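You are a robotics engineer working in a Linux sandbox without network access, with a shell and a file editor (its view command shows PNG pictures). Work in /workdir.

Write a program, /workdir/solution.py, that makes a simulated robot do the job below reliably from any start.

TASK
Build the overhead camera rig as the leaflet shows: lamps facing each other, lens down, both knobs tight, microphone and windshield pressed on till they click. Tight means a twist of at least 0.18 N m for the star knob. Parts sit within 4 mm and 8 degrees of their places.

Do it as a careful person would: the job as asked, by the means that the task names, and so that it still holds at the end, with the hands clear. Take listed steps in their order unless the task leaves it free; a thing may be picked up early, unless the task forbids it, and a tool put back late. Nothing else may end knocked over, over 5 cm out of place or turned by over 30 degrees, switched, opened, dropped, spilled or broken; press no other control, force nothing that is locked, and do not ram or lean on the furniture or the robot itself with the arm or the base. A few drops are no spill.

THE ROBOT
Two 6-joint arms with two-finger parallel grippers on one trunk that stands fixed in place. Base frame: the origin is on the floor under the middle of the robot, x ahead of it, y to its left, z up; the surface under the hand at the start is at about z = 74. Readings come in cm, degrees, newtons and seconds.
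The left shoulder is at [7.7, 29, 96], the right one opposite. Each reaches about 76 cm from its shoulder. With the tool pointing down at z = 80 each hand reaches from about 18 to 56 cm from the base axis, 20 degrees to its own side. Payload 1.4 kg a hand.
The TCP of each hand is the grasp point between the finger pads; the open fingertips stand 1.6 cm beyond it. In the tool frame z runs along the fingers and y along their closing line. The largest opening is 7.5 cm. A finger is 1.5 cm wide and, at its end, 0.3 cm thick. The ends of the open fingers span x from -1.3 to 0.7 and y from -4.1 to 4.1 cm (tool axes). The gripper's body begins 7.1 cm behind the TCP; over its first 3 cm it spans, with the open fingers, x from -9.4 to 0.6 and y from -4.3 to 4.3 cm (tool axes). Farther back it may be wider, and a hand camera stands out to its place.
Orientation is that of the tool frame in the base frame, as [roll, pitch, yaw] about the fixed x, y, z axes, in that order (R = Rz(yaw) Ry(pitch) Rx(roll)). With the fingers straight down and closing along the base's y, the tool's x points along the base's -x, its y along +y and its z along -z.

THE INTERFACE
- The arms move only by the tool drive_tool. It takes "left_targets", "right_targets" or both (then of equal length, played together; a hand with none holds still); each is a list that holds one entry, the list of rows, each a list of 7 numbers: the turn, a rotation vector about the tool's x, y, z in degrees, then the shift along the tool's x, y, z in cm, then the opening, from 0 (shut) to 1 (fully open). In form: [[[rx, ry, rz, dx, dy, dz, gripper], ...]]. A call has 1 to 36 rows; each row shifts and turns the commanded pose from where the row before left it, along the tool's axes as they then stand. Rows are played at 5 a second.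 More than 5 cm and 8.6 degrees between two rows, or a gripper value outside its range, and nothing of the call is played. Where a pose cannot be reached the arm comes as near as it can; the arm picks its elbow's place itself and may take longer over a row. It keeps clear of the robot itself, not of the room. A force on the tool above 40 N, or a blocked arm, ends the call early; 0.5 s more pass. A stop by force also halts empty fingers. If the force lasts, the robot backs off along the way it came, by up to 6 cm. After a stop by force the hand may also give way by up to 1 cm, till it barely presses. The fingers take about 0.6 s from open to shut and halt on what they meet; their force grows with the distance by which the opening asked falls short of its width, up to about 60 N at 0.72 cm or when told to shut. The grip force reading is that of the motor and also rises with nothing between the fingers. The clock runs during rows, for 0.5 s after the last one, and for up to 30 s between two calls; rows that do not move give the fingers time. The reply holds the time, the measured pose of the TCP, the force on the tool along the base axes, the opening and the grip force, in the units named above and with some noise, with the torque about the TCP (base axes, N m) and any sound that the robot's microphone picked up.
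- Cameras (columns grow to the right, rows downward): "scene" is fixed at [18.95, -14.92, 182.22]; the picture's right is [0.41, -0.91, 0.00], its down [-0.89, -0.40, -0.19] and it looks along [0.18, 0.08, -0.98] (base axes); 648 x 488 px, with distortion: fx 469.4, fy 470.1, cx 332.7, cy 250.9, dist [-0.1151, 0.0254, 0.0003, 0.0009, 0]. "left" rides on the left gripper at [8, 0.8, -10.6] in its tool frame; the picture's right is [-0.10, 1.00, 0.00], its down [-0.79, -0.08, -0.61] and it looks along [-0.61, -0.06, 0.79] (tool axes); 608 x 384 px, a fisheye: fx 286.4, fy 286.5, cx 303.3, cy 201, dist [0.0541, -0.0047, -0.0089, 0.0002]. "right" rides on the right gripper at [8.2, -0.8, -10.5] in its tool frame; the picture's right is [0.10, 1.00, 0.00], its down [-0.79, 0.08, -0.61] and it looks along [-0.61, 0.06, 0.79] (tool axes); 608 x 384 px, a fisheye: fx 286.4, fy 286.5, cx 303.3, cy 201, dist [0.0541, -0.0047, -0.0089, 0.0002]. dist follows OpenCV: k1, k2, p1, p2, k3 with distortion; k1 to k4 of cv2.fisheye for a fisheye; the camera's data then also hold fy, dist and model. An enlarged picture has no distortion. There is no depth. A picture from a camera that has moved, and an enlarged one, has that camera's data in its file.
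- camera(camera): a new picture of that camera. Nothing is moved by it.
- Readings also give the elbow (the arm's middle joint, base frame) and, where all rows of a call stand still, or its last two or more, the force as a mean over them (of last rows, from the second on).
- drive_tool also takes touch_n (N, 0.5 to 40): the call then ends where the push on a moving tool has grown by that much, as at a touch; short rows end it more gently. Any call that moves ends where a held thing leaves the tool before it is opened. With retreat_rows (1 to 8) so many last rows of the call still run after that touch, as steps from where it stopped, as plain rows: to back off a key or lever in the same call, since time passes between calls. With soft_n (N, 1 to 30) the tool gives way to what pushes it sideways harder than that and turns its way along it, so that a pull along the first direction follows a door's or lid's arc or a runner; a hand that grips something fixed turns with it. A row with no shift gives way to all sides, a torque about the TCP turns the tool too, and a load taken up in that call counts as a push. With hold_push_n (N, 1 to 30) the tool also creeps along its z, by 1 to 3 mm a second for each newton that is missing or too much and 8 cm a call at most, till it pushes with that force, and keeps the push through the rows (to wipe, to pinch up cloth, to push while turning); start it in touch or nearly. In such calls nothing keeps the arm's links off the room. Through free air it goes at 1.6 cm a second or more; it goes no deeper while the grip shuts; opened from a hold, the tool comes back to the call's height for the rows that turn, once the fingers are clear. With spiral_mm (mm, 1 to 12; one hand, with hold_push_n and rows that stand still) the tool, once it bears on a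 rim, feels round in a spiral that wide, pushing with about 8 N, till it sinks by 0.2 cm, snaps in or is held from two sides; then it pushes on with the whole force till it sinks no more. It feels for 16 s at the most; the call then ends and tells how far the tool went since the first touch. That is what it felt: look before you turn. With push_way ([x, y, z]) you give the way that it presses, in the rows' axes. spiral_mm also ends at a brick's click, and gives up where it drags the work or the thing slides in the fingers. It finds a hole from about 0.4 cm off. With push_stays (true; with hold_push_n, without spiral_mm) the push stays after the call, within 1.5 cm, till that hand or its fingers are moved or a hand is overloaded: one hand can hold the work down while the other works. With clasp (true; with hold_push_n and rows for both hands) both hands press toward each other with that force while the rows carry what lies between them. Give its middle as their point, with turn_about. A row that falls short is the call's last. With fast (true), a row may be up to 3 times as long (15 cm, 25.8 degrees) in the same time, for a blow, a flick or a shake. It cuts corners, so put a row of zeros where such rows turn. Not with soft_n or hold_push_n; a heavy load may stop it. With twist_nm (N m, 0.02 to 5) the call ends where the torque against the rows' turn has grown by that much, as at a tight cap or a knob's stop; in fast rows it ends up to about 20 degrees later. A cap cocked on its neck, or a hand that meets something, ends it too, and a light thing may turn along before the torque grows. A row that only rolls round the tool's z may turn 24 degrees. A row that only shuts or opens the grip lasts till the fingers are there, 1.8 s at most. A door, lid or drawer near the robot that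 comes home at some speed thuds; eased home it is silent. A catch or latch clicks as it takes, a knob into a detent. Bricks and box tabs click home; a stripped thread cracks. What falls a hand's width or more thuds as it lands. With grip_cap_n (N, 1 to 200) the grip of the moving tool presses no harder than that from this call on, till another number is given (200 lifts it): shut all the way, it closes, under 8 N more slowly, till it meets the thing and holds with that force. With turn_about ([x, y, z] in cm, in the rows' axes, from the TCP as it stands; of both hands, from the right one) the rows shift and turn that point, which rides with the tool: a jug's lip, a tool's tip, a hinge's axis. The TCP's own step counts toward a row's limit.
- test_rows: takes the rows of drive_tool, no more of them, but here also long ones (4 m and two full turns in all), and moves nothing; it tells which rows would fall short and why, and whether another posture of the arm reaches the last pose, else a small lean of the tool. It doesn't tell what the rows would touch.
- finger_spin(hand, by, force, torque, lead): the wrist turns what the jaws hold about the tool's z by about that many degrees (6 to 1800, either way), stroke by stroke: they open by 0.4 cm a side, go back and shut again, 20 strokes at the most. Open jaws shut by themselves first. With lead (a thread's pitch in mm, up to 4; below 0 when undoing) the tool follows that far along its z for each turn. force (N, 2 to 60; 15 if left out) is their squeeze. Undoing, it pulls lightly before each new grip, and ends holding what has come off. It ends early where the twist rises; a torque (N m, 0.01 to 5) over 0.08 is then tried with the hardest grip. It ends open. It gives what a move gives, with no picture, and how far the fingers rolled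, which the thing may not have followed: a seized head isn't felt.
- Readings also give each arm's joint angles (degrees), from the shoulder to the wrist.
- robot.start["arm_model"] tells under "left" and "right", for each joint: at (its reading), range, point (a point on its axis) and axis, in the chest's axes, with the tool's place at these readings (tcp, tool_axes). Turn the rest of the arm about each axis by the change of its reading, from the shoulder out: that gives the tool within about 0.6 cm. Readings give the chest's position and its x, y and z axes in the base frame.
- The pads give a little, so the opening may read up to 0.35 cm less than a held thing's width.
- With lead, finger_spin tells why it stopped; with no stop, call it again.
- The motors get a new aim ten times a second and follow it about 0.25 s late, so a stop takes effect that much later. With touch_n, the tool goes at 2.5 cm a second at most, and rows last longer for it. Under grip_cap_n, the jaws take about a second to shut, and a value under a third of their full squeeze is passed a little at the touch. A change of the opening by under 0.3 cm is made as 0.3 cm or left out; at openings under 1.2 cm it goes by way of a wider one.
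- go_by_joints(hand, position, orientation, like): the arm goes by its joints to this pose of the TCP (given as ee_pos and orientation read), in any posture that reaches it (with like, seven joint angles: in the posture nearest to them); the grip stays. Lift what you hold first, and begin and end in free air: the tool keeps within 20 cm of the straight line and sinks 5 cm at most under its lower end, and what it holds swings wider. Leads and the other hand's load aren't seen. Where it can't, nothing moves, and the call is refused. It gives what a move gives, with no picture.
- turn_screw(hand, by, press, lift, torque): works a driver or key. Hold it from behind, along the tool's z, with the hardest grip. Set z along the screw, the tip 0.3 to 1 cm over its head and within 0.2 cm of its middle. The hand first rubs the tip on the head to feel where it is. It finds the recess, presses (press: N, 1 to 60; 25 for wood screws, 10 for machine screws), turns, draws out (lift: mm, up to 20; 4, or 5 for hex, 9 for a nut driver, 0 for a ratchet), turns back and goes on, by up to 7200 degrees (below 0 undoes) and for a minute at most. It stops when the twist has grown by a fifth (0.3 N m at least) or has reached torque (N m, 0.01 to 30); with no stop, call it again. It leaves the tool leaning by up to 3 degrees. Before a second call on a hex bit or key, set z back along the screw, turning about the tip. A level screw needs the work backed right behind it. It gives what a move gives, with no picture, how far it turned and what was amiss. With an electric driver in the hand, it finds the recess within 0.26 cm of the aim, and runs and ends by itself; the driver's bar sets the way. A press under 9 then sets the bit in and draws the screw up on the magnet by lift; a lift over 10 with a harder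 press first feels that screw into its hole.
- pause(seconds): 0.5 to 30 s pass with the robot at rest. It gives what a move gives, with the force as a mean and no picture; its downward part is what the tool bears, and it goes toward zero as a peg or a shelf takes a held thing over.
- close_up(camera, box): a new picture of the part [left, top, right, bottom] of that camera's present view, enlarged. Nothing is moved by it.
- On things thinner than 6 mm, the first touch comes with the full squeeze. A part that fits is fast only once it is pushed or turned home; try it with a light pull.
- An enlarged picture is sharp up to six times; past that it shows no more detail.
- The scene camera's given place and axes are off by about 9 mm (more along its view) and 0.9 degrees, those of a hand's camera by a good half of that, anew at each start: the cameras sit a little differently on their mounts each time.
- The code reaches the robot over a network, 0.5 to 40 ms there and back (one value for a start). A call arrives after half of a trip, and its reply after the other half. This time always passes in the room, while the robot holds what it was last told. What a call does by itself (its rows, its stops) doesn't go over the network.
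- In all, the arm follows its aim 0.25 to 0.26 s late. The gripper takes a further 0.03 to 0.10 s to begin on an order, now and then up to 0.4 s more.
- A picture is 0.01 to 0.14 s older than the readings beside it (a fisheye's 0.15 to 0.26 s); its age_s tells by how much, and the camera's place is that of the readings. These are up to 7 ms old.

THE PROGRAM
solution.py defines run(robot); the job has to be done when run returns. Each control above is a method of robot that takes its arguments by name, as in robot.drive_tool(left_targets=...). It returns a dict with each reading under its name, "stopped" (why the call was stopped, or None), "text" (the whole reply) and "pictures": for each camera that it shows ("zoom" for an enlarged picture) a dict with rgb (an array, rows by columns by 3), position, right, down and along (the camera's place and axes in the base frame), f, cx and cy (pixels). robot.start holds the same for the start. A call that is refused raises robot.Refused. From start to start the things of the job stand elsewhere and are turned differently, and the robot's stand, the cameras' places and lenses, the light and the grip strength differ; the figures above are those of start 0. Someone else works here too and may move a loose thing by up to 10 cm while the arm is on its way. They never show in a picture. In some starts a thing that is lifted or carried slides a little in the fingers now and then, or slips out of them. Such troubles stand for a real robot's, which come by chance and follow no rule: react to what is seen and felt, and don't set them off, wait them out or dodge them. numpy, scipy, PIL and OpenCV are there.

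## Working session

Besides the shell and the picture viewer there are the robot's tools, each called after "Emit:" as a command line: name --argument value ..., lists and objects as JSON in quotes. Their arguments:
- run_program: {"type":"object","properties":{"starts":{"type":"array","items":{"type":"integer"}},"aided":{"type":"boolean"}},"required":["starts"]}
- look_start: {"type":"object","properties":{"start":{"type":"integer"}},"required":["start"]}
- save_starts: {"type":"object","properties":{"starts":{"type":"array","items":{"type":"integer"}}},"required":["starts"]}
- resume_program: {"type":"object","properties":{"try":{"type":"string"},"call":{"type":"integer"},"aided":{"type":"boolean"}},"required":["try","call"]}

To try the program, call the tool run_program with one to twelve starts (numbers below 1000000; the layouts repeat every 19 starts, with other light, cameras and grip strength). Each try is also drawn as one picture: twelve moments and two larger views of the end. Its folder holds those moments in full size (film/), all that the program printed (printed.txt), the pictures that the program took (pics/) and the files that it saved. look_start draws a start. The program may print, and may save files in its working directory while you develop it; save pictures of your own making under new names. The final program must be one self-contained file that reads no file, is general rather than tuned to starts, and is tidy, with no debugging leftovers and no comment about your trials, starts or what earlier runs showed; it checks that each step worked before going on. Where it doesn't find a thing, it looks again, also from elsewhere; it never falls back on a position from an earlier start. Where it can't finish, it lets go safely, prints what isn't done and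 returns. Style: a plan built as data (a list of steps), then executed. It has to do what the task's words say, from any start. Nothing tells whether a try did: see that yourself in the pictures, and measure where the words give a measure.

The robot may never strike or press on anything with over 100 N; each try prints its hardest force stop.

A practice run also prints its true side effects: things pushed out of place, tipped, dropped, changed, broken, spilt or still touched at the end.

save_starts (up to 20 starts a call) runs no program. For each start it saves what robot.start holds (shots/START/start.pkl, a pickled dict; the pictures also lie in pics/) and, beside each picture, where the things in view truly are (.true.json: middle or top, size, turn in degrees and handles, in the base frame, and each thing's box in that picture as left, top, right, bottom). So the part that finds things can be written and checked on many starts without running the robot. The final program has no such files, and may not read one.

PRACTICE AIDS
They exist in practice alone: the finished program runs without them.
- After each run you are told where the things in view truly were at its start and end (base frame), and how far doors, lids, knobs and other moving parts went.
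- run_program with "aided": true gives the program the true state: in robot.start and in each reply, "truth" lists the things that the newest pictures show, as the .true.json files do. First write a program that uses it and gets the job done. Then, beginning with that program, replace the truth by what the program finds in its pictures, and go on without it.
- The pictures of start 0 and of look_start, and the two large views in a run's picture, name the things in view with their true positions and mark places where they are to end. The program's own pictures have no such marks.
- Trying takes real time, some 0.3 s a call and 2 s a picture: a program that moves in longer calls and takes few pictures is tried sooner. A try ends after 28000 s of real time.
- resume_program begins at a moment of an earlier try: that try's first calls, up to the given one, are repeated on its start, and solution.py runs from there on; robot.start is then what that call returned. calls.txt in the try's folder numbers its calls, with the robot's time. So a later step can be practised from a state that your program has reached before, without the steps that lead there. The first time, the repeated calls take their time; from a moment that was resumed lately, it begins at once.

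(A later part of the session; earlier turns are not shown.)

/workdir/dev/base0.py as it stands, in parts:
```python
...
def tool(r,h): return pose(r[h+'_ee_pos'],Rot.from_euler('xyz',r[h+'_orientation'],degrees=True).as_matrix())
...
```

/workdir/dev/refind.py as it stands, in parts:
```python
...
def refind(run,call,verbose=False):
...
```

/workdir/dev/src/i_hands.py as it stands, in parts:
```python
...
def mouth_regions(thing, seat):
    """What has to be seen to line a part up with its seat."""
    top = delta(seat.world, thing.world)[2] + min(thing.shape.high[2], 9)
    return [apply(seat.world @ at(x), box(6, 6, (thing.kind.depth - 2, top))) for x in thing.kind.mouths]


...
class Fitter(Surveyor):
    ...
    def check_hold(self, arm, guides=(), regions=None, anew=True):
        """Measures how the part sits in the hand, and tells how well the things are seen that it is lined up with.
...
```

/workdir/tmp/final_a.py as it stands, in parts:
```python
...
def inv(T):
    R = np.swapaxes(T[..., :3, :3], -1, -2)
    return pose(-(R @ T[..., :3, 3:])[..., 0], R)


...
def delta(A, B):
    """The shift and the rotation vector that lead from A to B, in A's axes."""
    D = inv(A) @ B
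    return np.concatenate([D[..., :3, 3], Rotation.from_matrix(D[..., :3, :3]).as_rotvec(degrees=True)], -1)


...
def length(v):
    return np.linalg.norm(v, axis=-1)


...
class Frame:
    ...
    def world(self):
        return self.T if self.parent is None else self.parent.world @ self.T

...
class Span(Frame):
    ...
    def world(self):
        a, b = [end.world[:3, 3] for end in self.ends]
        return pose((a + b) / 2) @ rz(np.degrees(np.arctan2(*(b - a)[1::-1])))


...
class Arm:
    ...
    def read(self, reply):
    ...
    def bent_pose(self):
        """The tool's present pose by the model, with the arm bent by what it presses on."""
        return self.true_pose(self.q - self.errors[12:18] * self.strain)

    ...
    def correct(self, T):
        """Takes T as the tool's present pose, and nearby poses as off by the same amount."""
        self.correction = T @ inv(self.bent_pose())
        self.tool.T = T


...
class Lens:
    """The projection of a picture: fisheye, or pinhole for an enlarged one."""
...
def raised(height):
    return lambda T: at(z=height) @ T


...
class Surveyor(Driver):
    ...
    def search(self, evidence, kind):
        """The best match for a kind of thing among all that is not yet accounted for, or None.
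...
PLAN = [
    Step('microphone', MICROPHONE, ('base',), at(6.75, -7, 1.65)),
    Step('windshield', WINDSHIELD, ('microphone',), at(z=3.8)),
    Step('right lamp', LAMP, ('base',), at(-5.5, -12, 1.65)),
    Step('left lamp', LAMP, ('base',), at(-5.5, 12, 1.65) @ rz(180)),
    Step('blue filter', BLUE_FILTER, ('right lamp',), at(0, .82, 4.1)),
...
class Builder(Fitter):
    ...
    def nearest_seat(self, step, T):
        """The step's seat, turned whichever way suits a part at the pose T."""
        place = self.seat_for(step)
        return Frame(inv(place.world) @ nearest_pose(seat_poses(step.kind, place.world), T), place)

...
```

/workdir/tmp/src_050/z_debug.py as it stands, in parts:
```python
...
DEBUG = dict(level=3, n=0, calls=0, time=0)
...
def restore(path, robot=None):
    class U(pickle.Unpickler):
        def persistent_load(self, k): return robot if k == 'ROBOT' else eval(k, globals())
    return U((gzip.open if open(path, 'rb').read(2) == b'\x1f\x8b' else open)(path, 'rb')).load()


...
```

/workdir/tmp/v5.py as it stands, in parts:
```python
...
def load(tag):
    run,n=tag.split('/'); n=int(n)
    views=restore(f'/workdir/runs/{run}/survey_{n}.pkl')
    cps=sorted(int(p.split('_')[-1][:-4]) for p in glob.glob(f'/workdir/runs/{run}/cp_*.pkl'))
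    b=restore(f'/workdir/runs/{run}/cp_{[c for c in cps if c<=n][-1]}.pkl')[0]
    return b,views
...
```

```bash
cd /workdir && export OMP_NUM_THREADS=1 && python - <<'E'
import json,numpy as np,glob,os
np.set_printoptions(precision=2,suppress=True)
def cam(f):
    d=json.load(open(f)); T=np.eye(4); T[:3,0]=d['right'];T[:3,1]=d['down'];T[:3,2]=d['along'];T[:3,3]=d['position']; return T
for f in sorted(glob.glob('/workdir/runs/051_start2011/pics/*_right.json'),key=lambda f:int(os.path.basename(f).split('_')[0])):
    n=int(os.path.basename(f).split('_')[0])
    if 920<n<1180:
        l=f.replace(f'{n}_right',f'{n-2}_left')
        print(n,cam(f)[:3,3],cam(f)[:3,2], cam(l)[:3,3] if os.path.exists(l) else '')
E
grep -n "STEP\|cradle" runs/052_start2011/log.txt | grep -v "score\|twin" | cut -c1-150 | tail -22; ls runs/052_start2011/cp_*; cat dev/replay.py | head -40
```

```text
923 [ 48.28  -2.64 109.76] [ 0.02 -0.3  -0.95] [44.19 16.87 97.86]
928 [ 48.31  -2.95 107.68] [ 0.02 -0.31 -0.95] [44.19 16.87 97.86]
933 [ 48.3   -3.29 107.32] [ 0.02 -0.32 -0.95] [44.19 16.87 97.86]
938 [ 48.4   -3.32 107.55] [ 0.02 -0.32 -0.95] [44.19 16.87 97.86]
964 [ 48.62  -3.57 107.75] [ 0.01 -0.33 -0.94] [44.2  16.87 97.86]
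969 [ 48.61  -3.35 107.21] [ 0.01 -0.33 -0.94] [44.2  16.87 97.86]
974 [ 48.36  -3.6  107.17] [ 0.01 -0.34 -0.94] [44.2  16.87 97.86]
1001 [ 48.42  -3.56 107.88] [ 0.02 -0.33 -0.94] [22.29 -0.05 97.35]
1007 [ 48.37  -3.49 107.87] [ 0.02 -0.33 -0.94] [44.41 16.75 97.62]
1012 [ 48.38  -2.91 107.31] [ 0.02 -0.34 -0.94] [44.4  16.76 97.63]
1017 [ 48.42  -3.06 107.05] [ 0.01 -0.36 -0.93] [44.4  16.76 97.63]
1045 [ 48.17  -3.41 109.1 ] [ 0.01 -0.33 -0.95] [44.18 16.71 97.72]
1050 [ 48.49  -3.93 107.93] [ 0.01 -0.33 -0.95] [44.18 16.71 97.72]
1055 [ 48.45  -4.19 107.17] [ 0.02 -0.33 -0.94] [44.18 16.71 97.72]
1060 [ 48.53  -4.35 107.36] [ 0.01 -0.34 -0.94] [44.18 16.71 97.72]
1083 [ 48.39  -4.58 108.04] [ 0.02 -0.35 -0.94] [44.18 16.71 97.72]
1088 [ 48.49  -5.35 107.79] [ 0.01 -0.32 -0.95] [44.18 16.71 97.72]
1095 [ 48.39  -5.56 108.05] [ 0.02 -0.32 -0.95] [44.18 16.71 97.72]
1122 [ 48.46  -5.95 108.16] [ 0.01 -0.32 -0.95] [23.01 -2.26 98.06]
1127 [ 48.46  -5.95 108.16] [ 0.01 -0.32 -0.95] [37.3  18.68 94.72]
1133 [ 48.27  -6.4  107.83] [ 0.02 -0.32 -0.95] [37.3  18.68 94.72]
1139 [ 48.26  -6.81 107.96] [ 0.03 -0.31 -0.95] [37.3  18.68 94.72]
1144 [ 48.26  -6.81 107.96] [ 0.03 -0.31 -0.95] [22.98 -2.19 98.08]
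1174 [ 29.2  -30.    93.19] [ 0.14 -0.17 -0.98] [36.73 -7.13 91.26]
27:[60 44s] cradle [ 38.9  -29.63] 0.48
728:[931 1358s] == cradle
733:[935 1363s]    measure cradle [0.95 0.75] 0.87 moved [ 0.13  0.17  0.01 -0.05  0.   -0.08] right [-0.01  0.03  0.06  0.1  -0.07  0.03]
736:[939 1369s]    measure cradle [0.91 0.86] 0.82 moved [-0.09 -0.11  0.01  0.01  0.05 -0.01] right [-0.09  0.01  0.13 -0.23 -0.1  -0.22]
744:[948 1383s]    measure cradle [0.86 0.81 0.72] 0.47 moved [ 0.08 -0.03  0.21  0.03  0.38  0.39] left [ 0.08  0.11 -0.04  0.21 -0.09 -0.17] right [
748:[953 1402s]    measure cradle [0.87 0.79 0.8 ] 0.74 moved [-0.   -0.   -0.01 -0.1   0.15 -0.02] left [ 0.04  0.12 -0.08  0.21 -0.09  0.03] right [
756:[963 1421s]    measure cradle [0.9  0.83 0.74] 0.61 moved [ 0.05  0.03 -0.16  0.02 -1.23 -0.12] left [ 0.    0.04 -0.07  0.09 -0.09  0.17] right [
762:[971 1427s]    measure cradle [0.89 0.8  0.78] 0.73 moved [ 0.    0.   -0.    0.19 -0.21  0.08] left [ 0.   -0.02  0.09  0.03 -0.02  0.07] right [
766:[977 1430s]    measure cradle [0.94 0.88 0.75] 0.76 moved [ 0.16 -0.04 -0.18 -1.97  0.02 -0.24] left [ 0.    0.    0.1   0.1  -0.01  0.08] right [
runs/052_start2011/cp_141.pkl
runs/052_start2011/cp_162.pkl
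runs/052_start2011/cp_182.pkl
runs/052_start2011/cp_213.pkl
runs/052_start2011/cp_230.pkl
runs/052_start2011/cp_265.pkl
runs/052_start2011/cp_283.pkl
runs/052_start2011/cp_312.pkl
runs/052_start2011/cp_332.pkl
runs/052_start2011/cp_369.pkl
runs/052_start2011/cp_389.pkl
runs/052_start2011/cp_416.pkl
runs/052_start2011/cp_435.pkl
runs/052_start2011/cp_478.pkl
runs/052_start2011/cp_496.pkl
runs/052_start2011/cp_533.pkl
runs/052_start2011/cp_552.pkl
runs/052_start2011/cp_60.pkl
runs/052_start2011/cp_700.pkl
runs/052_start2011/cp_720.pkl
runs/052_start2011/cp_78.pkl
runs/052_start2011/cp_931.pkl
runs/052_start2011/cp_948.pkl
runs/052_start2011/cp_977.pkl
runs/052_start2011/cp_99.pkl
runs/052_start2011/cp_994.pkl
def replay(run):
    import glob
    st,L=pickle.load(open(glob.glob(f'/workdir/runs/{run}/log.pkl')[0],'rb'))
    d=Driver(type('R',(),dict(start=st)))
    return d,L
def boot(s):
    d,L=replay(f'*_start{s}'); A={a.name:a for a in d.arms}; V=[]; S=[]
    for n,tag,r,p in L:
        for a in d.arms: a.read(r)
        a=A[n]; v=View(p,a)
        if a.mount_sighting is None or tag=='fingers':
            f=fit([v],[a.fingers],[],{a.camera:spread(a.camera,(.4,.3,.7),.4,a.camera.world)},(1.6,1,.6,.3,.1) if tag=='wide' else (.2,.1,.05))
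            a.mount_sighting=a.camera.T,np.linalg.inv(f.information[a.camera]+1e-3*np.eye(6))+np.diag([.03]*3+[.1]*3)**2
        if tag=='wide':
            v.freeze(); v.classes=classify(v,d.arms); T=spot_rig(v); V.append(v)
            if T is not None:
                rig=Thing(BASE,T); f=fit([v],[rig],[],{v.camera:spread(v.camera,2,3)},(.2,.1))
                S.append((v,T,np.linalg.inv(f.information[v.camera]+1e-3*np.eye(6))))
    rig=[t for t in true_things(s%19) if t.kind is BASE][0]
    for v,T,c in S: v.arm.sightings.append((v.q,rig.T@inv(T)@v.camera.T,c))
    for a in d.arms: a.learn()
    for v in V:
        a=v.arm; v.camera.T=a.camera_pose(v.q,a.errors); J=a.camera_jacobian(v.q)
        fit([v],[rig],[],{v.camera:J@a.doubt@J.T+np.diag(a.STRAY**2)},(.5,.2,.1))
    return d,V,rig
```

```bash
cd /workdir && grep -n -B9 "has shifted" runs/052_start2008/log.txt | sed -E 's/ +/ /g' | cut -c1-190 | head -50
```

```text
143-[149 174s] lookout right 593 1.27 1.0 23.29
144-[151 178s] locate right 0.0 [ 0. 0. 0. 0. 0. -0.]
145-[152 178s] trials [0.92 0.9 0.9 0.9 0.9 ]
146-[152 178s] twin lamp [ 61.12 -31.58] [-0. 0. 1.] [ 0.92 0.59 469.93 0.27]
147-[152 178s] measure lamp [0.89 0. ] 0.83 moved [ 0.26 -0.02 -0. 0.15 0.1 1.42] right [-0.11 0.12 -0.05 -0.3 -0.43 -0.06]
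148-[152 178s] leg right 3.79 width 1.9 lean 29.86 30.0 hold [-0.2 -0.35 8.49] via None
149-[155 184s] locate right 0.83 [-0.17 -0. -0.04 -0.2 -0.38 -0.16]
150-[156 184s] twin lamp [ 61.16 -31.55] [-0. 0. 1.] [ 0.84 0.75 294.14 1.29]
151-[156 184s] measure lamp [0.73 0.77] 0.5 moved [ -0.1 0.07 -0. 0.01 0.08 -179.95] right [-0. -0.02 -0.01 -0.04 -0.02 -0.01]
152:[156 184s] MISHAP the lamp has shifted
153-[156 184s] checkpoint
154-[156 184s] lookout right 590 1.27 1.0 23.33
155-[158 187s] locate right 0.0 [ 0. -0. 0. 0. 0. -0.]
156-[159 187s] twin lamp [ 60.55 -31.08] [ 0. -0. 1.] [ 0.64 0.93 147.82 3.36]
157-[159 187s] measure lamp [0.9 0. ] 0.89 moved [ -0.1 0.05 0.01 0.13 -0.26 -179.99] right [-0.05 0.05 -0.04 -0.09 -0.27 -0.1 ]
158-[159 187s] leg right 3.83 width 1.9 lean 29.78 30.0 hold [-0.2 -0.35 8.49] via None
159-[162 192s] locate right 0.84 [ 0.01 -0.02 0.04 -0.22 0.03 0.01]
160-[163 192s] twin lamp [ 61.04 -31.56] [-0.01 0. 1. ] [ 0.88 0.75 317.07 1.21]
161-[163 192s] measure lamp [0.75 0.77] 0.62 moved [ -0.21 0.08 -0.01 -0.1 -0.14 -179.93] right [-0.01 -0.04 -0.05 -0.01 -0.04 -0.04]
162:[163 192s] MISHAP the lamp has shifted
--
168-[202 236s] twin star knob [59.99 1.21] [-0. -0. 1.] [ 0.67 0.51 81.8 0.61]
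169-[202 236s] lookout right 596 1.2 1.0 23.29
170-[204 244s] locate right 0.0 [-0. 0. 0. 0. 0. -0.]
171-[205 244s] twin lamp [ 60.54 -31.05] [ 0.01 -0. 1. ] [ 0.61 0.91 130.87 3.69]
172-[205 244s] measure lamp [0.89 0. ] 0.89 moved [ -0.18 0.06 0.01 -0.09 0.22 179.94] right [-0.07 0.07 -0.06 -0.05 -0.21 -0.1 ]
173-[205 244s] leg right 7.3 width 1.9 lean 54.65 55.0 hold [-0.33 -0.35 8.21] via [ 38. -48. 74.]
174-[208 248s] locate right 0.91 [ 0. 0.17 0.18 -0.13 -0.29 0.06]
175-[209 248s] twin lamp [ 61.2 -31.17] [-0. 0. 1.] [ 0.86 0.78 203.54 1.04]
176-[209 248s] measure lamp [0.73 0.79] 0.58 moved [ 0.13 0.41 -0.03 -0.25 0.12 179.89] right [-0.03 -0.01 -0.06 0.09 -0.12 -0.12]
177:[209 248s] MISHAP the lamp has shifted
--
602-[734 962s] lookout left 476 0.93 1.0 28.16
603-[736 965s] locate left 0.5 [-0.03 0.03 -0.01 -0.05 -0.01 0.06]
604-[737 965s] trials [0.91 0.52 0.57 0.47]
605-[737 965s] twin star knob [60.22 1.29] [-0. 0. 1.] [ 0.91 0.69 114.75 1.04]
606-[737 965s] measure star knob [0.64 0.31] 0.64 moved [ 0.25 -0.26 1.81 179.72 9.29 -0.03] left [-0.04 0.37 0.24 -0.26 0.02 -0.18]
607-[737 965s] leg left 34.22 width 3.3 lean 45.07 135.0 hold [0.28 0. 0.04] via [36.44 47.23 75.77]
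608-[740 976s] locate left 0.88 [ 0.05 0.02 0.03 -0.1 -0.31 -0.13]
609-[741 976s] twin star knob [60.27 0.81] [-0. 0. -1.] [ 0.5 0.87 34.96 3.8 ]
610-[741 976s] measure star knob [0.77 0.84] 0.77 moved [ 0.03 -0.12 1.78 179.89 -0.53 0.2 ] left [-0. 0.01 -0.01 -0.02 0.02 0.02]
611:[741 976s] MISHAP the star knob has shifted
```

```bash
cd /workdir && export OMP_NUM_THREADS=1 && cat dev/peek.py | head -20; sed -n '724,757p;853,899p' tmp/final_a.py; cat runs/051_start2011/pics/939_zoom.json | tr -d '\n '; echo; grep -n "checkpoint" dev/src/*.py
```

```text
"""python dev/peek.py RUN:CALL:x:y:z:size ... -> tmp/peek.png"""
exec(open('/workdir/dev/refind.py').read().split("if __name__")[0])
rows=[]
for a in sys.argv[1:]:
    run,call,x,y,z,size=a.split(':'); P=np.array([x,y,z],float); size=float(size)
    cps=sorted(glob.glob(f'/workdir/runs/{run}/cp_*.pkl'),key=num); b0=restore(cps[0])[0]
    ev=Evidence(restore(f'/workdir/runs/{run}/survey_{call}.pkl'),b0.rig,np.False_)
    ims=[]
    for v in ev.best_views(P,5):
        c=v.pixels(P[None])[0]; h=size*286/length(v.camera.world[:3,3]-P)
        ims.append(cv2.resize(cv2.getRectSubPix((255*(v.rgb/255.)**.7).astype(np.uint8),(int(2*h),int(2*h)),tuple(map(float,c))),(200,200),interpolation=cv2.INTER_CUBIC))
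    i,j=((P[:2]-[15,-72])/.5).astype(int); n=int(size*2)
    for k in (2,8):
        m=np.dstack([ev.covered[...,k],ev.share['pale'][...,k],ev.share['black'][...,k]])
        m=np.pad(m,[(n,n),(n,n),(0,0)])[i:i+2*n,j:j+2*n][::-1,::-1]
        ims.append(cv2.resize((m*255).astype(np.uint8),(200,200),interpolation=0))
    rows.append(np.hstack(ims))
cv2.imwrite('/workdir/tmp/peek.png',np.vstack(rows)[...,::-1])
class Lens:
    """The projection of a picture: fisheye, or pinhole for an enlarged one."""

    def __init__(self, picture):
        axes = np.array([picture['right'], picture['down'], picture['along']]).T
        self.given_pose = pose(picture['position'], Rotation.from_matrix(axes).as_matrix())
        self.focal = np.array([picture['f'], picture.get('fy', picture['f'])])
        self.centre = np.array([picture['cx'], picture['cy']])
        self.size = np.array(picture['rgb'].shape[1::-1])
        self.fisheye = np.r_[picture['dist'][::-1], 1] if picture.get('model') == 'fisheye' else None

    def project(self, points):
        if self.fisheye is None:
            return points[..., :2] / np.maximum(points[..., 2:], 1e-3) * self.focal + self.centre
        off_axis = np.minimum(np.arctan2(length(points[..., :2]), points[..., 2]), 1.5)[..., None]
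        return unit(points[..., :2]) * off_axis * np.polyval(self.fisheye, off_axis ** 2) * self.focal + self.centre

    def rays(self, pixels):
        flat = (pixels - self.centre) / self.focal
        if self.fisheye is None:
            return unit(np.concatenate([flat, np.ones_like(flat[..., :1])], -1))
        off_axis = radius = length(flat)[..., None]
        for _ in range(6):
            off_axis = radius / np.polyval(self.fisheye, off_axis ** 2)
        return np.concatenate([unit(flat) * np.sin(off_axis), np.cos(off_axis)], -1)

    def shows(self, pixels, border=0):
        return ((pixels >= border) & (pixels <= self.size - 1 - border)).all(-1)


MIX = np.array([[1 / 3, 1 / 3, 1 / 3], [1.5, -1.5, 0], [-.5, -.5, 1]], np.float32)
TINTS = np.array([colour or [np.nan] * 3 for colour in COLOURS.values()]) @ MIX.T


class View:
    """One picture, with the frame of the camera that took it and the balls that fill the other arm."""

    def __init__(self, picture, arm, screen):
        self.screen = screen
        self.lens, self.rgb = Lens(picture), picture['rgb']
        self.features = cv2.GaussianBlur(np.float32(self.rgb), (0, 0), .8) @ MIX.T
        self.arm, self.q, self.camera, self.hand = arm, arm.q, arm.camera, [arm.fingers, arm.palm]

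    def freeze(self):
        """Leaves the view where it was taken, so that it stays true when the arm moves on."""
        camera = Frame(self.camera.world)
        self.hand = [Frame(inv(camera.T) @ part.world, camera, part.shape) for part in self.hand]
        self.camera = camera
        return self

    def pixels(self, points):
        return self.lens.project(apply(inv(self.camera.world), points))

    def edges(self, thing, others, spacing=5):
        shape, T, eye = thing.shape, thing.world, self.camera.world[:3, 3]
        scale = self.lens.focal[0] / length(apply(T, shape.middle) - eye)
        facing = ((apply(inv(T), eye) - shape.corners[shape.edges[:, 0]])[:, None] * shape.normals).sum(2) > 0
        ends = apply(T, shape.corners)[shape.edges[(facing[:, 0] != facing[:, 1]) | (shape.crease & facing.all(1))]]
        spans = length(unit(ends[:, 0] - eye) - unit(ends[:, 1] - eye)) * self.lens.focal[0]
        counts = (spans / max(spacing, scale / 6) + np.arange(len(ends)) * .618 % 1).astype(int)
        edge = np.repeat(np.arange(len(ends)), counts)
        share = (np.arange(len(edge)) - (np.cumsum(counts) - counts)[edge] + .5) / counts[edge]
        tangents = (ends[:, 1] - ends[:, 0])[edge]
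        points = ends[edge, 0] + tangents * share[:, None]
        inside = self.lens.shows(self.pixels(points), 4) & ~screened(eye, points, self.screen)
        points, tangents = points[inside], unit(tangents[inside])
        across = unit(np.cross(points - eye, tangents))
        frames = list(dict.fromkeys([thing, *others, *self.hand]))
        (d1, n1, m1, _), (d2, n2, m2, _) = [cast(frames, eye, unit(points + a * across - eye)) for a in (.004, -.004)]
        seen = (np.maximum(d1, d2) > length(points - eye) - .05) & (
            (m1 != m2) | ((n1 * n2).sum(1) < .85) | (np.abs(np.minimum(d1, 1e3) - np.minimum(d2, 1e3)) > .25))
        if seen.sum() < 4:
            return None
        points, tangents, across, a, b = points[seen], tangents[seen], across[seen], TINTS[m1[seen]], TINTS[m2[seen]]
        pixels = self.pixels(points)
        normals = unit(self.pixels(points + .01 * tangents) - pixels)[:, ::-1] * [1, -1]
        scales = ((self.pixels(points + .01 * across) - pixels) * normals).sum(1) / .01
        normals *= np.sign(scales)[:, None]
        contrast = np.nan_to_num((a - b) / ((a + b)[:, :1] / 2 + 20))
        contrast[length(contrast) < .3] = 0
        return Edges(self, thing, apply(inv(T), points), pixels, normals, contrast, np.median(np.abs(scales)))
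{"position":[48.4,-3.32,107.55],"right":[0.9958,0.0911,-0.0096],"down":[0.0893,-0.9426,0.3216],"along":[0.0203,-0.3211,-0.9469],"f":1294.8,"cx":346.3,"cy":356.8,"age_s":0.189}
dev/src/j_plan.py:166:        checkpoint(self, arm, seat, guides)  #dbg
dev/src/j_plan.py:208:                note('MISHAP', mishap); checkpoint(self)  #dbg
dev/src/j_plan.py:221:            note('==', step.name); checkpoint(self)  #dbg
dev/src/z_debug.py:99:def checkpoint(builder, *rest):
dev/src/z_debug.py:101:    note('   checkpoint', level=3)
```

```bash
cd /workdir && python - <<'E'
import re,glob,numpy as np
n=0;seqs=[]
for f in sorted(glob.glob('runs/0[345]*/log.txt')):
    L=open(f).read().split('\n'); cur={}
    for i,l in enumerate(L):
        m=re.search(r'measure (lamp|star knob) \[.*?\] \S+ moved \[(.*?)\]',l)
        if m and 'twin' in L[i-1]:
            t=re.search(r'twin .*? \[(.*?)\] \[.*?\] \[(.*?)\]',L[i-1])
            if not t: continue
            v=np.array(t[2].split(),float)
            if len(v)!=4: continue
            xy=np.array(t[1].split(),float); flip=np.linalg.norm(np.array(m[2].split(),float)[3:])>150
            key=next((k for k in cur if k[0]==m[1] and np.hypot(*(np.array(k[1])-xy))<2),(m[1],tuple(xy)))
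            cur.setdefault(key,[]).append((flip,abs(v[2]*(1-v[3])),v[0],v[1],v[3]))
    for k,s in cur.items():
        n+=1
        if any(x[0] for x in s[1:]): seqs.append((f[5:-8],k[0],s))
print(n,len(seqs))
for f,k,s in seqs:
    sign=1;o=[]
    for x in s:
        if x[0]: sign=-sign
        sup=(x[2]-x[3])*(1 if x[4]<1.03 else -1)
        o.append(f'{sign*x[1]:+.0f}({sup:+.2f})')
    print(f,k,' '.join(o[:9]))
E
```

```text
244 12
043_start311 star knob -2(-0.08) +63(+0.47) +100(+0.59)
043_start316 lamp +157(+0.17) -141(+0.47) -42(+0.35) -144(+0.37) -146(+0.58)
043_start317 star knob -2(-0.06) +3(+0.07)
044_start302 lamp -81(+0.04) +298(+0.21) +27(+0.11) +75(+0.09)
044_start302 star knob -32(-0.37) +127(+0.40)
044_start304 lamp +20(+0.10) -8(+0.01) -18(+0.04) -14(+0.07)
044_start305 star knob +44(+0.22) +1(-0.00) -66(+0.19) -47(+0.20)
044_start320 star knob +55(-0.15) -102(+0.30)
049_start320 star knob +25(+0.12) +19(+0.12) -2(-0.01) +31(-0.04) -40(+0.21) -47(+0.25) -50(+0.26)
049_start320 star knob -16(+0.18) -15(-0.00) -13(-0.05) -4(+0.04) -85(+0.23) -5(+0.45) +3(+0.01) -2(-0.06)
052_start2008 lamp +343(+0.33) -85(-0.09) +349(+0.29) -67(-0.13) +352(+0.30) -8(-0.08) +362(+0.39) +345(+0.59)
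052_start2008 star knob -5(-0.22) +98(+0.37) +9(+0.22) +84(+0.37)
```

```bash
cd /workdir && python - <<'E'
import re,glob,numpy as np
for f in sorted(glob.glob('runs/0[345]*/log.txt')):
    L=open(f).read().split('\n'); cur={}
    for i,l in enumerate(L):
        m=re.search(r'measure (lamp|star knob) \[.*?\] \S+ moved \[(.*?)\]',l)
        if m and 'twin' in L[i-1]:
            t=re.search(r'twin .*? \[(.*?)\] \[.*?\] \[(.*?)\]',L[i-1])
            if not t: continue
            v=np.array(t[2].split(),float)
            if len(v)!=4: continue
            xy=np.array(t[1].split(),float); flip=np.linalg.norm(np.array(m[2].split(),float)[3:])>150
            key=next((k for k in cur if k[0]==m[1] and np.hypot(*(np.array(k[1])-xy))<2),(m[1],tuple(xy)))
            cur.setdefault(key,[]).append((flip,abs(v[2]*(1-v[3])),v[0],v[1],v[3],(v[0]-v[1])*(1 if v[2]*v[3]<1.03*v[2] else -1)))
    for k,s in cur.items():
        if any(x[5]<0 for x in s) and not any(x[0] for x in s[1:]):
            print(f[5:-8],k[0],' '.join(f"{'F' if x[0] else ''}{x[1]:.0f}({x[5]:+.2f} r{x[4]:.2f})" for x in s))
E
cat > tmp/rep2011.py <<'E'
import sys,json,os
exec(open('/workdir/dev/refind.py').read().split("if __name__")[0])
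DEBUG['file']=False; DEBUG['level']=0
os.chdir('/workdir/tmp')
b,_,_,(arm,seat,guides)=restore('/workdir/runs/052_start2011/cp_948.pkl')
P='/workdir/runs/051_start2011/pics/'
def pic(n):
    f=glob.glob(P+f'{n}_*.json')[0]; d=json.load(open(f)); d['rgb']=cv2.imread(f[:-4]+'png')[...,::-1].copy(); return d
def setarm(a,n):
    T=Lens(pic(n)).given_pose@inv(a.given_mount); a.aim=None
    a.read({a.name+'_ee_pos':T[:3,3],a.name+'_orientation':Rotation.from_matrix(T[:3,:3]).as_euler('xyz',degrees=True),a.name+'_torque':[0,0,0],a.name+'_finger_gap':a.gap})
class R:
    def camera(s,camera): return dict(pictures={camera:pic(s.n-2*(camera=='left'))})
    def close_up(s,camera,box): return dict(pictures={'zoom':pic(s.n+1-2*(camera=='left'))})
b.robot=R(); L,Rr=b.arms; bar=guides[0]; T0=bar.world.copy(); thing=Rr.held
print(arm.name,Rr.gap,bar.world[:3,3])
for t in b.built.values(): t.home=t.T
first=True; lastq=L.q
for n in (923,928,933,938,964,969,974,1001,1007,1012,1017,1045,1050,1055,1060,1083,1088,1095,1122,1127,1133,1139,1144):
    b.robot.n=n; setarm(L,n-2); setarm(Rr,n); DEBUG['calls']=n
    if np.abs(L.q-lastq).max()>.3 or first: L.correct(L.bent_pose()); L.located=False
    lastq=L.q
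    if first:
        Rr.correct(Rr.bent_pose()); Rr.located=False
        thing.T=inv(Rr.tool.T)@raised(3.5)(seat.world)
    try: s=b.check_hold(Rr,guides,mouth_regions(thing,seat),first or n in (1007,1045,1127))
    except Mishap as e: s=-1
    first=False
    print(n,round(s,2),'off',delta(seat.world,thing.world),'bar',delta(T0,bar.world),'corr',delta(Rr.bent_pose(),Rr.tool.T)[:3],delta(L.bent_pose(),L.tool.T)[:3])
E
export OMP_NUM_THREADS=1; timeout 550 python tmp/rep2011.py 2>&1 | sed -E 's/ +/ /g'
```

```text
043_start304 lamp 8(-0.34 r1.03) 6(+0.37 r0.98)
043_start304 lamp 58(-0.05 r0.72) 82(+0.00 r0.61)
043_start304 lamp 21(-0.01 r0.79) 60(+0.05 r0.64)
043_start311 star knob F3(-0.04 r1.10) 27(+0.20 r0.71) 14(+0.27 r0.88)
right 4.81 [48.92 -5.34 90.59]
Traceback (most recent call last):
 File "/workdir/tmp/rep2011.py", line 20, in <module>
 b.robot.n=n; setarm(L,n-2); setarm(Rr,n); DEBUG['calls']=n
 ~~~~~~^^^^^^^
 File "/workdir/tmp/rep2011.py", line 11, in setarm
 a.read({a.name+'_ee_pos':T[:3,3],a.name+'_orientation':Rotation.from_matrix(T[:3,:3]).as_euler('xyz',degrees=True),a.name+'_torque':[0,0,0],a.name+'_finger_gap':a.gap})
 ~~~~~~^^^^^^^^^^^^^^^^^^^^^^^^^^^^^^^^^^^^^^^^^^^^^^^^^^^^^^^^^^^^^^^^^^^^^^^^^^^^^^^^^^^^^^^^^^^^^^^^^^^^^^^^^^^^^^^^^^^^^^^^^^^^^^^^^^^^^^^^^^^^^^^^^^^^^^^^^^^^^^^^^^
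 File "/workdir/tmp/_sol.py", line 600, in read
 self.force = np.array(reply[self.name + '_force']) #dbg
 ~~~~~^^^^^^^^^^^^^^^^^^^^^^
KeyError: 'left_force'
```

```bash
cd /workdir && sed -i "s/a.name+'_torque':\[0,0,0\],/a.name+'_torque':[0,0,0],a.name+'_force':[0,0,0],/" tmp/rep2011.py; export OMP_NUM_THREADS=1; timeout 550 python tmp/rep2011.py 2>&1 | sed -E 's/ +/ /g' | cut -c1-200
```

```text
right 4.81 [48.92 -5.34 90.59]
923 0.76 off [-0.47 0.02 3.61 -1.56 -0.91 -0.68] bar [ 0.23 -0.01 -0.01 0.56 0.12 -0.17] corr [-0.02 -0.07 0.07] [ 0.09 0.17 -0.07]
928 0.73 off [-0.35 0.01 1.57 -1.49 -1.33 -0.61] bar [ 0.43 0.02 -0.03 0.76 -0.04 -0.24] corr [ 0.14 -0.13 0.15] [ 0.1 0.25 -0.05]
933 0.57 off [-0.02 0.04 1.24 -1.09 -1.96 -0.72] bar [ 0.73 0.02 -0.04 0.63 -0.31 -0.33] corr [ 0.06 -0.14 0.14] [ 0.11 0.29 -0.08]
938 0.71 off [-0.38 0.06 1.51 -1.35 -1.91 -0.91] bar [ 1.14 0.04 -0.03 0.78 -0.39 -0.51] corr [ 0.09 -0.15 0.09] [ 0.06 0.32 -0.12]
964 0.68 off [-0.41 0.18 1.7 -2.16 -2.74 -1.07] bar [ 1.46 -0.01 -0.03 0.93 -0.26 -0.49] corr [ 0.18 -0.13 0.2 ] [ 0.11 0.38 -0.05]
969 0.51 off [-0.91 0.08 1.22 -2.18 -1.63 -1.35] bar [ 1.56 0.02 -0.07 0.9 -1.02 -0.81] corr [ 0.32 -0.14 0.14] [ 0.11 0.44 -0.01]
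974 0.65 off [-0.32 -0. 1.14 -1.79 -3.26 -0.99] bar [ 1.71 -0.02 -0.07 0.85 -0.94 -0.68] corr [ 0.11 -0.09 0.19] [ 0.19 0.51 -0.08]
1001 0.64 off [-0.42 0.25 1.86 -0.25 -2.65 -1.19] bar [ 1.71 0.09 -0.07 0.31 0.07 -0.43] corr [-0.08 0.04 0.08] [ 0.22 0.02 -0.07]
1007 0.45 off [ 0. 0.17 1.9 -1.15 -1.81 -0.89] bar [ 1.39 0.03 -0.08 0.66 -0.67 -0.67] corr [-0.24 -0.04 0.02] [0.03 0.06 0.07]
1012 0.64 off [-0.23 0.12 1.33 -1.3 -2.33 -0.68] bar [ 1.37 0.01 -0.1 0.81 -1.15 -0.85] corr [-0.38 -0.07 -0.02] [0.07 0.1 0.08]
1017 0.54 off [ 0.42 -0.02 1.08 -1.65 -3.76 -1.05] bar [ 1.11 -0. -0.08 0.8 -0.88 -0.73] corr [-0.4 -0.12 0.07] [0.09 0.13 0.09]
1045 0.68 off [ 0.31 -0.3 3.08 -1.85 -2.3 -0.97] bar [ 1.06 0.02 -0.06 0.79 -0.37 -0.6 ] corr [-0.45 -0.07 0.18] [0.03 0.04 0.02]
1050 0.58 off [ 0.44 -0. 1.91 -1.57 -2.13 -0.69] bar [ 1.26 0.05 -0.08 0.69 -0.53 -0.51] corr [-0.29 -0.1 0.28] [0.05 0.06 0.08]
1055 0.57 off [ 0.76 0.07 1.17 -1.35 -2.28 -0.77] bar [ 1.27 0.05 -0.09 0.77 -0.69 -0.55] corr [-0.28 -0.1 0.28] [0.06 0.07 0.09]
1060 0.52 off [ 0.88 0.07 1.45 -1.29 -2.73 -0.81] bar [ 1.41 0.04 -0.14 0.66 -0.52 -0.81] corr [-0.12 -0.18 0.1 ] [0.01 0.06 0.05]
1083 0.54 off [ 1.39 0.07 1.88 -1.16 -4.35 -0.79] bar [ 1.32 -0.01 -0.14 0.59 -0.88 -0.74] corr [-0.16 -0.18 0.1 ] [0.06 0.05 0.12]
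1088 0.52 off [ 1.78 0.1 1.47 -1.29 -2.8 -0.89] bar [ 1.33 -0.02 -0.15 0.52 -0.95 -0.72] corr [-0.23 -0.17 0.07] [0.08 0.03 0.14]
1095 0.52 off [ 2.14 0.08 1.78 -1.04 -3.07 -1.07] bar [ 1.21 -0.01 -0.16 0.59 -0.96 -0.67] corr [-0.15 -0.19 0.07] [0.11 0.08 0.16]
1122 0.66 off [ 2.68 0.17 1.86 -0.5 -3.98 -1.29] bar [ 1.04 0.07 -0.12 0.39 0.22 -0.34] corr [-0.19 -0.03 0.11] [ 0.34 -0.06 -0.09]
1127 0.58 off [ 2.89 0.16 1.85 -0.74 -4.11 -1.26] bar [ 0.84 0.03 -0.09 -0.2 -0.59 -0.51] corr [-0.16 -0.03 0.07] [ 0.29 -0.15 0.01]
1133 0.54 off [ 3.2 0.02 1.48 -0.29 -3.66 -0.41] bar [ 0.74 0.05 -0.09 -0.25 -0.74 -0.52] corr [-0.01 -0.11 0.14] [ 0.28 -0.18 0.06]
1139 0.56 off [ 3.68 0.12 1.59 -0.14 -3.51 -0.66] bar [ 0.7 0.03 -0.11 -0.26 -0.85 -0.55] corr [-0.05 -0.08 0.1 ] [ 0.31 -0.21 0.06]
1144 0.73 off [ 3.63 0.15 1.59 0.53 -3.62 -0.79] bar [ 0.72 0.08 -0.1 -0.18 0.19 -0.77] corr [-0.08 -0.01 0.13] [ 0.16 0.15 -0. ]
```

```bash
cd /workdir && cat > tmp/wander.py <<'E'
import sys,json,os
exec(open('/workdir/dev/refind.py').read().split("if __name__")[0])
W={};N={}
for run in sorted(glob.glob('/workdir/runs/05[02]_*'))+sorted(glob.glob('/workdir/runs/038_*')):
    home={};w={}
    for f in sorted(glob.glob(run+'/cp_*.pkl'),key=num):
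        try: b=restore(f)[0]
        except Exception as e: break
        for k,t in b.built.items():
            if k not in home:
                home[k]=t.T
                st=[s for s in PLAN if s.name==k][0]
                d=delta(b.nearest_seat(st,t.world).world,t.world); N.setdefault(k,[]).append((length(d[:3]),length(d[3:5])))
            d=delta(home[k],t.T); w[k]=np.maximum(w.get(k,0),[length(d[:3]),length(d[3:])])
    for k in w: W.setdefault(k,[]).append(w[k])
for k in W:
    a=np.array(W[k]);n=np.array(N[k]); print(k,len(a),'shift',np.percentile(a[:,0],[50,90,100]),'turn',np.percentile(a[:,1],[50,90,100]),'| at build',np.percentile(n[:,0],[50,100]),np.percentile(n[:,1],[50,100]))
E
export OMP_NUM_THREADS=1; timeout 550 python tmp/wander.py 2>&1 | sed -E 's/ +/ /g' | cut -c1-200; grep -n "in_place" dev/src/*.py; grep -n -A28 "def measure" dev/src/h_eyes.py
```

```text
microphone 26 shift [0.06 0.09 0.12] turn [0.66 1.05 1.38] | at build [0. 0.] [0. 0.]
windshield 26 shift [0. 0. 0.] turn [0. 0. 0.] | at build [0. 0.09] [0. 0.1]
right lamp 26 shift [0.08 0.13 0.16] turn [0.58 1.04 1.57] | at build [0.1 0.15] [0.5 1.17]
left lamp 26 shift [0.11 0.19 0.21] turn [0.51 0.99 1.07] | at build [0.09 0.16] [0.47 0.95]
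blue filter 26 shift [0. 0. 0.] turn [0. 0. 0.] | at build [0.05 0.15] [0.46 1.62]
orange filter 26 shift [0. 0. 0.] turn [0. 0. 0.] | at build [0.04 0.11] [0.25 0.8 ]
right post 26 shift [0.09 0.15 0.2 ] turn [0.75 0.97 1.18] | at build [0.04 0.2 ] [0.4 1.42]
left post 26 shift [0.09 0.13 0.22] turn [0.6 0.87 1.07] | at build [0.05 0.1 ] [0.44 0.62]
cross bar 26 shift [0.21 0.33 0.42] turn [0.69 0.92 1.83] | at build [0.1 0.23] [0.26 1.38]
right knob 26 shift [0. 0. 0.] turn [0. 0. 0.] | at build [0. 0.] [0. 0.]
left knob 26 shift [0. 0. 0.] turn [0. 0. 0.] | at build [0. 0.] [0. 0.]
cradle 26 shift [0.1 0.2 0.27] turn [0.43 0.68 1.29] | at build [0.06 0.14] [0.24 1.64]
dev/src/d_lens.py:213:def in_place(frame):
dev/src/j_plan.py:136:            thing.stance, self.built[step.name] = in_place, thing
dev/src/j_plan.py:176:        thing.stance, self.built[step.name] = in_place, thing
209:    def measure(self, things, regions, reaches, poses, enough=1.0):
210-        """Fits things, and the hands' poses, to views of some regions. Gives None if the first thing is not seen."""
211-        thing, things, views = things[0], list(dict.fromkeys([*things, self.rig])), []
212-        for arm in self.arms:
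213-            if arm.held is thing or self.shown_to(arm, regions):
214-                views.append(self.look(arm))
215-                if not arm.located:
216-                    self.locate(views[-1])
217-                views += [self.look(arm, points) for points in self.shown_to(arm, regions)]
218-        if not views:
219-            return None
220-        priors = {view.arm.tool: view.arm.uncertainty(inv(view.arm.camera.T)) for view in views}
221-        priors.update({other: other.stance(other) for other in things[1:] if other.stance})
222-        before = {frame: frame.T for frame in (thing, *priors)}
223-        result, _ = best_fit(views, things, self.bodies(), priors, reaches, poses, enough)
224-        note('   measure', thing.kind.name, np.array([result.clearest[t] for t in things]), result.poorest[thing], 'moved', delta(before[thing], thing.T), *[f'{a.name} {delta(before[a.tool], a.tool.T)}' for a in self.arms if a.tool in before], level=2)  #dbg
225-        snap(thing.kind.name, views, things, self.bodies())  #dbg
226-        if result.clearest[thing] < .5:
227-            for frame, T in before.items():
228-                frame.T = T
229-            return None
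230-        for arm in self.arms:
231-            arm.correct(arm.tool.T)
232-            if arm.held is thing: note('      lash', arm.name, arm.q, arm.lead, 100 * (joints_for(arm.side, inv(arm.footing(arm.errors)) @ arm.tool.T) - joints_for(arm.side, inv(arm.footing(arm.errors)) @ arm.bent_pose())), arm.strain, level=3)  #dbg
233-        return result
234-
235-    def lose(self, thing):
236-        """Forgets a thing, and all that stands on it, so that it is searched for anew."""
237-        self.scene.things = [other for other in self.scene.things if not other.rides_on(thing)]
```

```bash
cd /workdir/tmp && python - <<'E'
import cv2,numpy as np
ims=[cv2.imread(f's{n:04d}_cradle.jpg') for n in (928,938)]
w=min(i.shape[1] for i in ims)
im=np.vstack([i[:,:w] for i in ims]); print(im.shape)
cv2.imwrite('ov.png',im)
E
```

```text
(768, 1984, 3)
```

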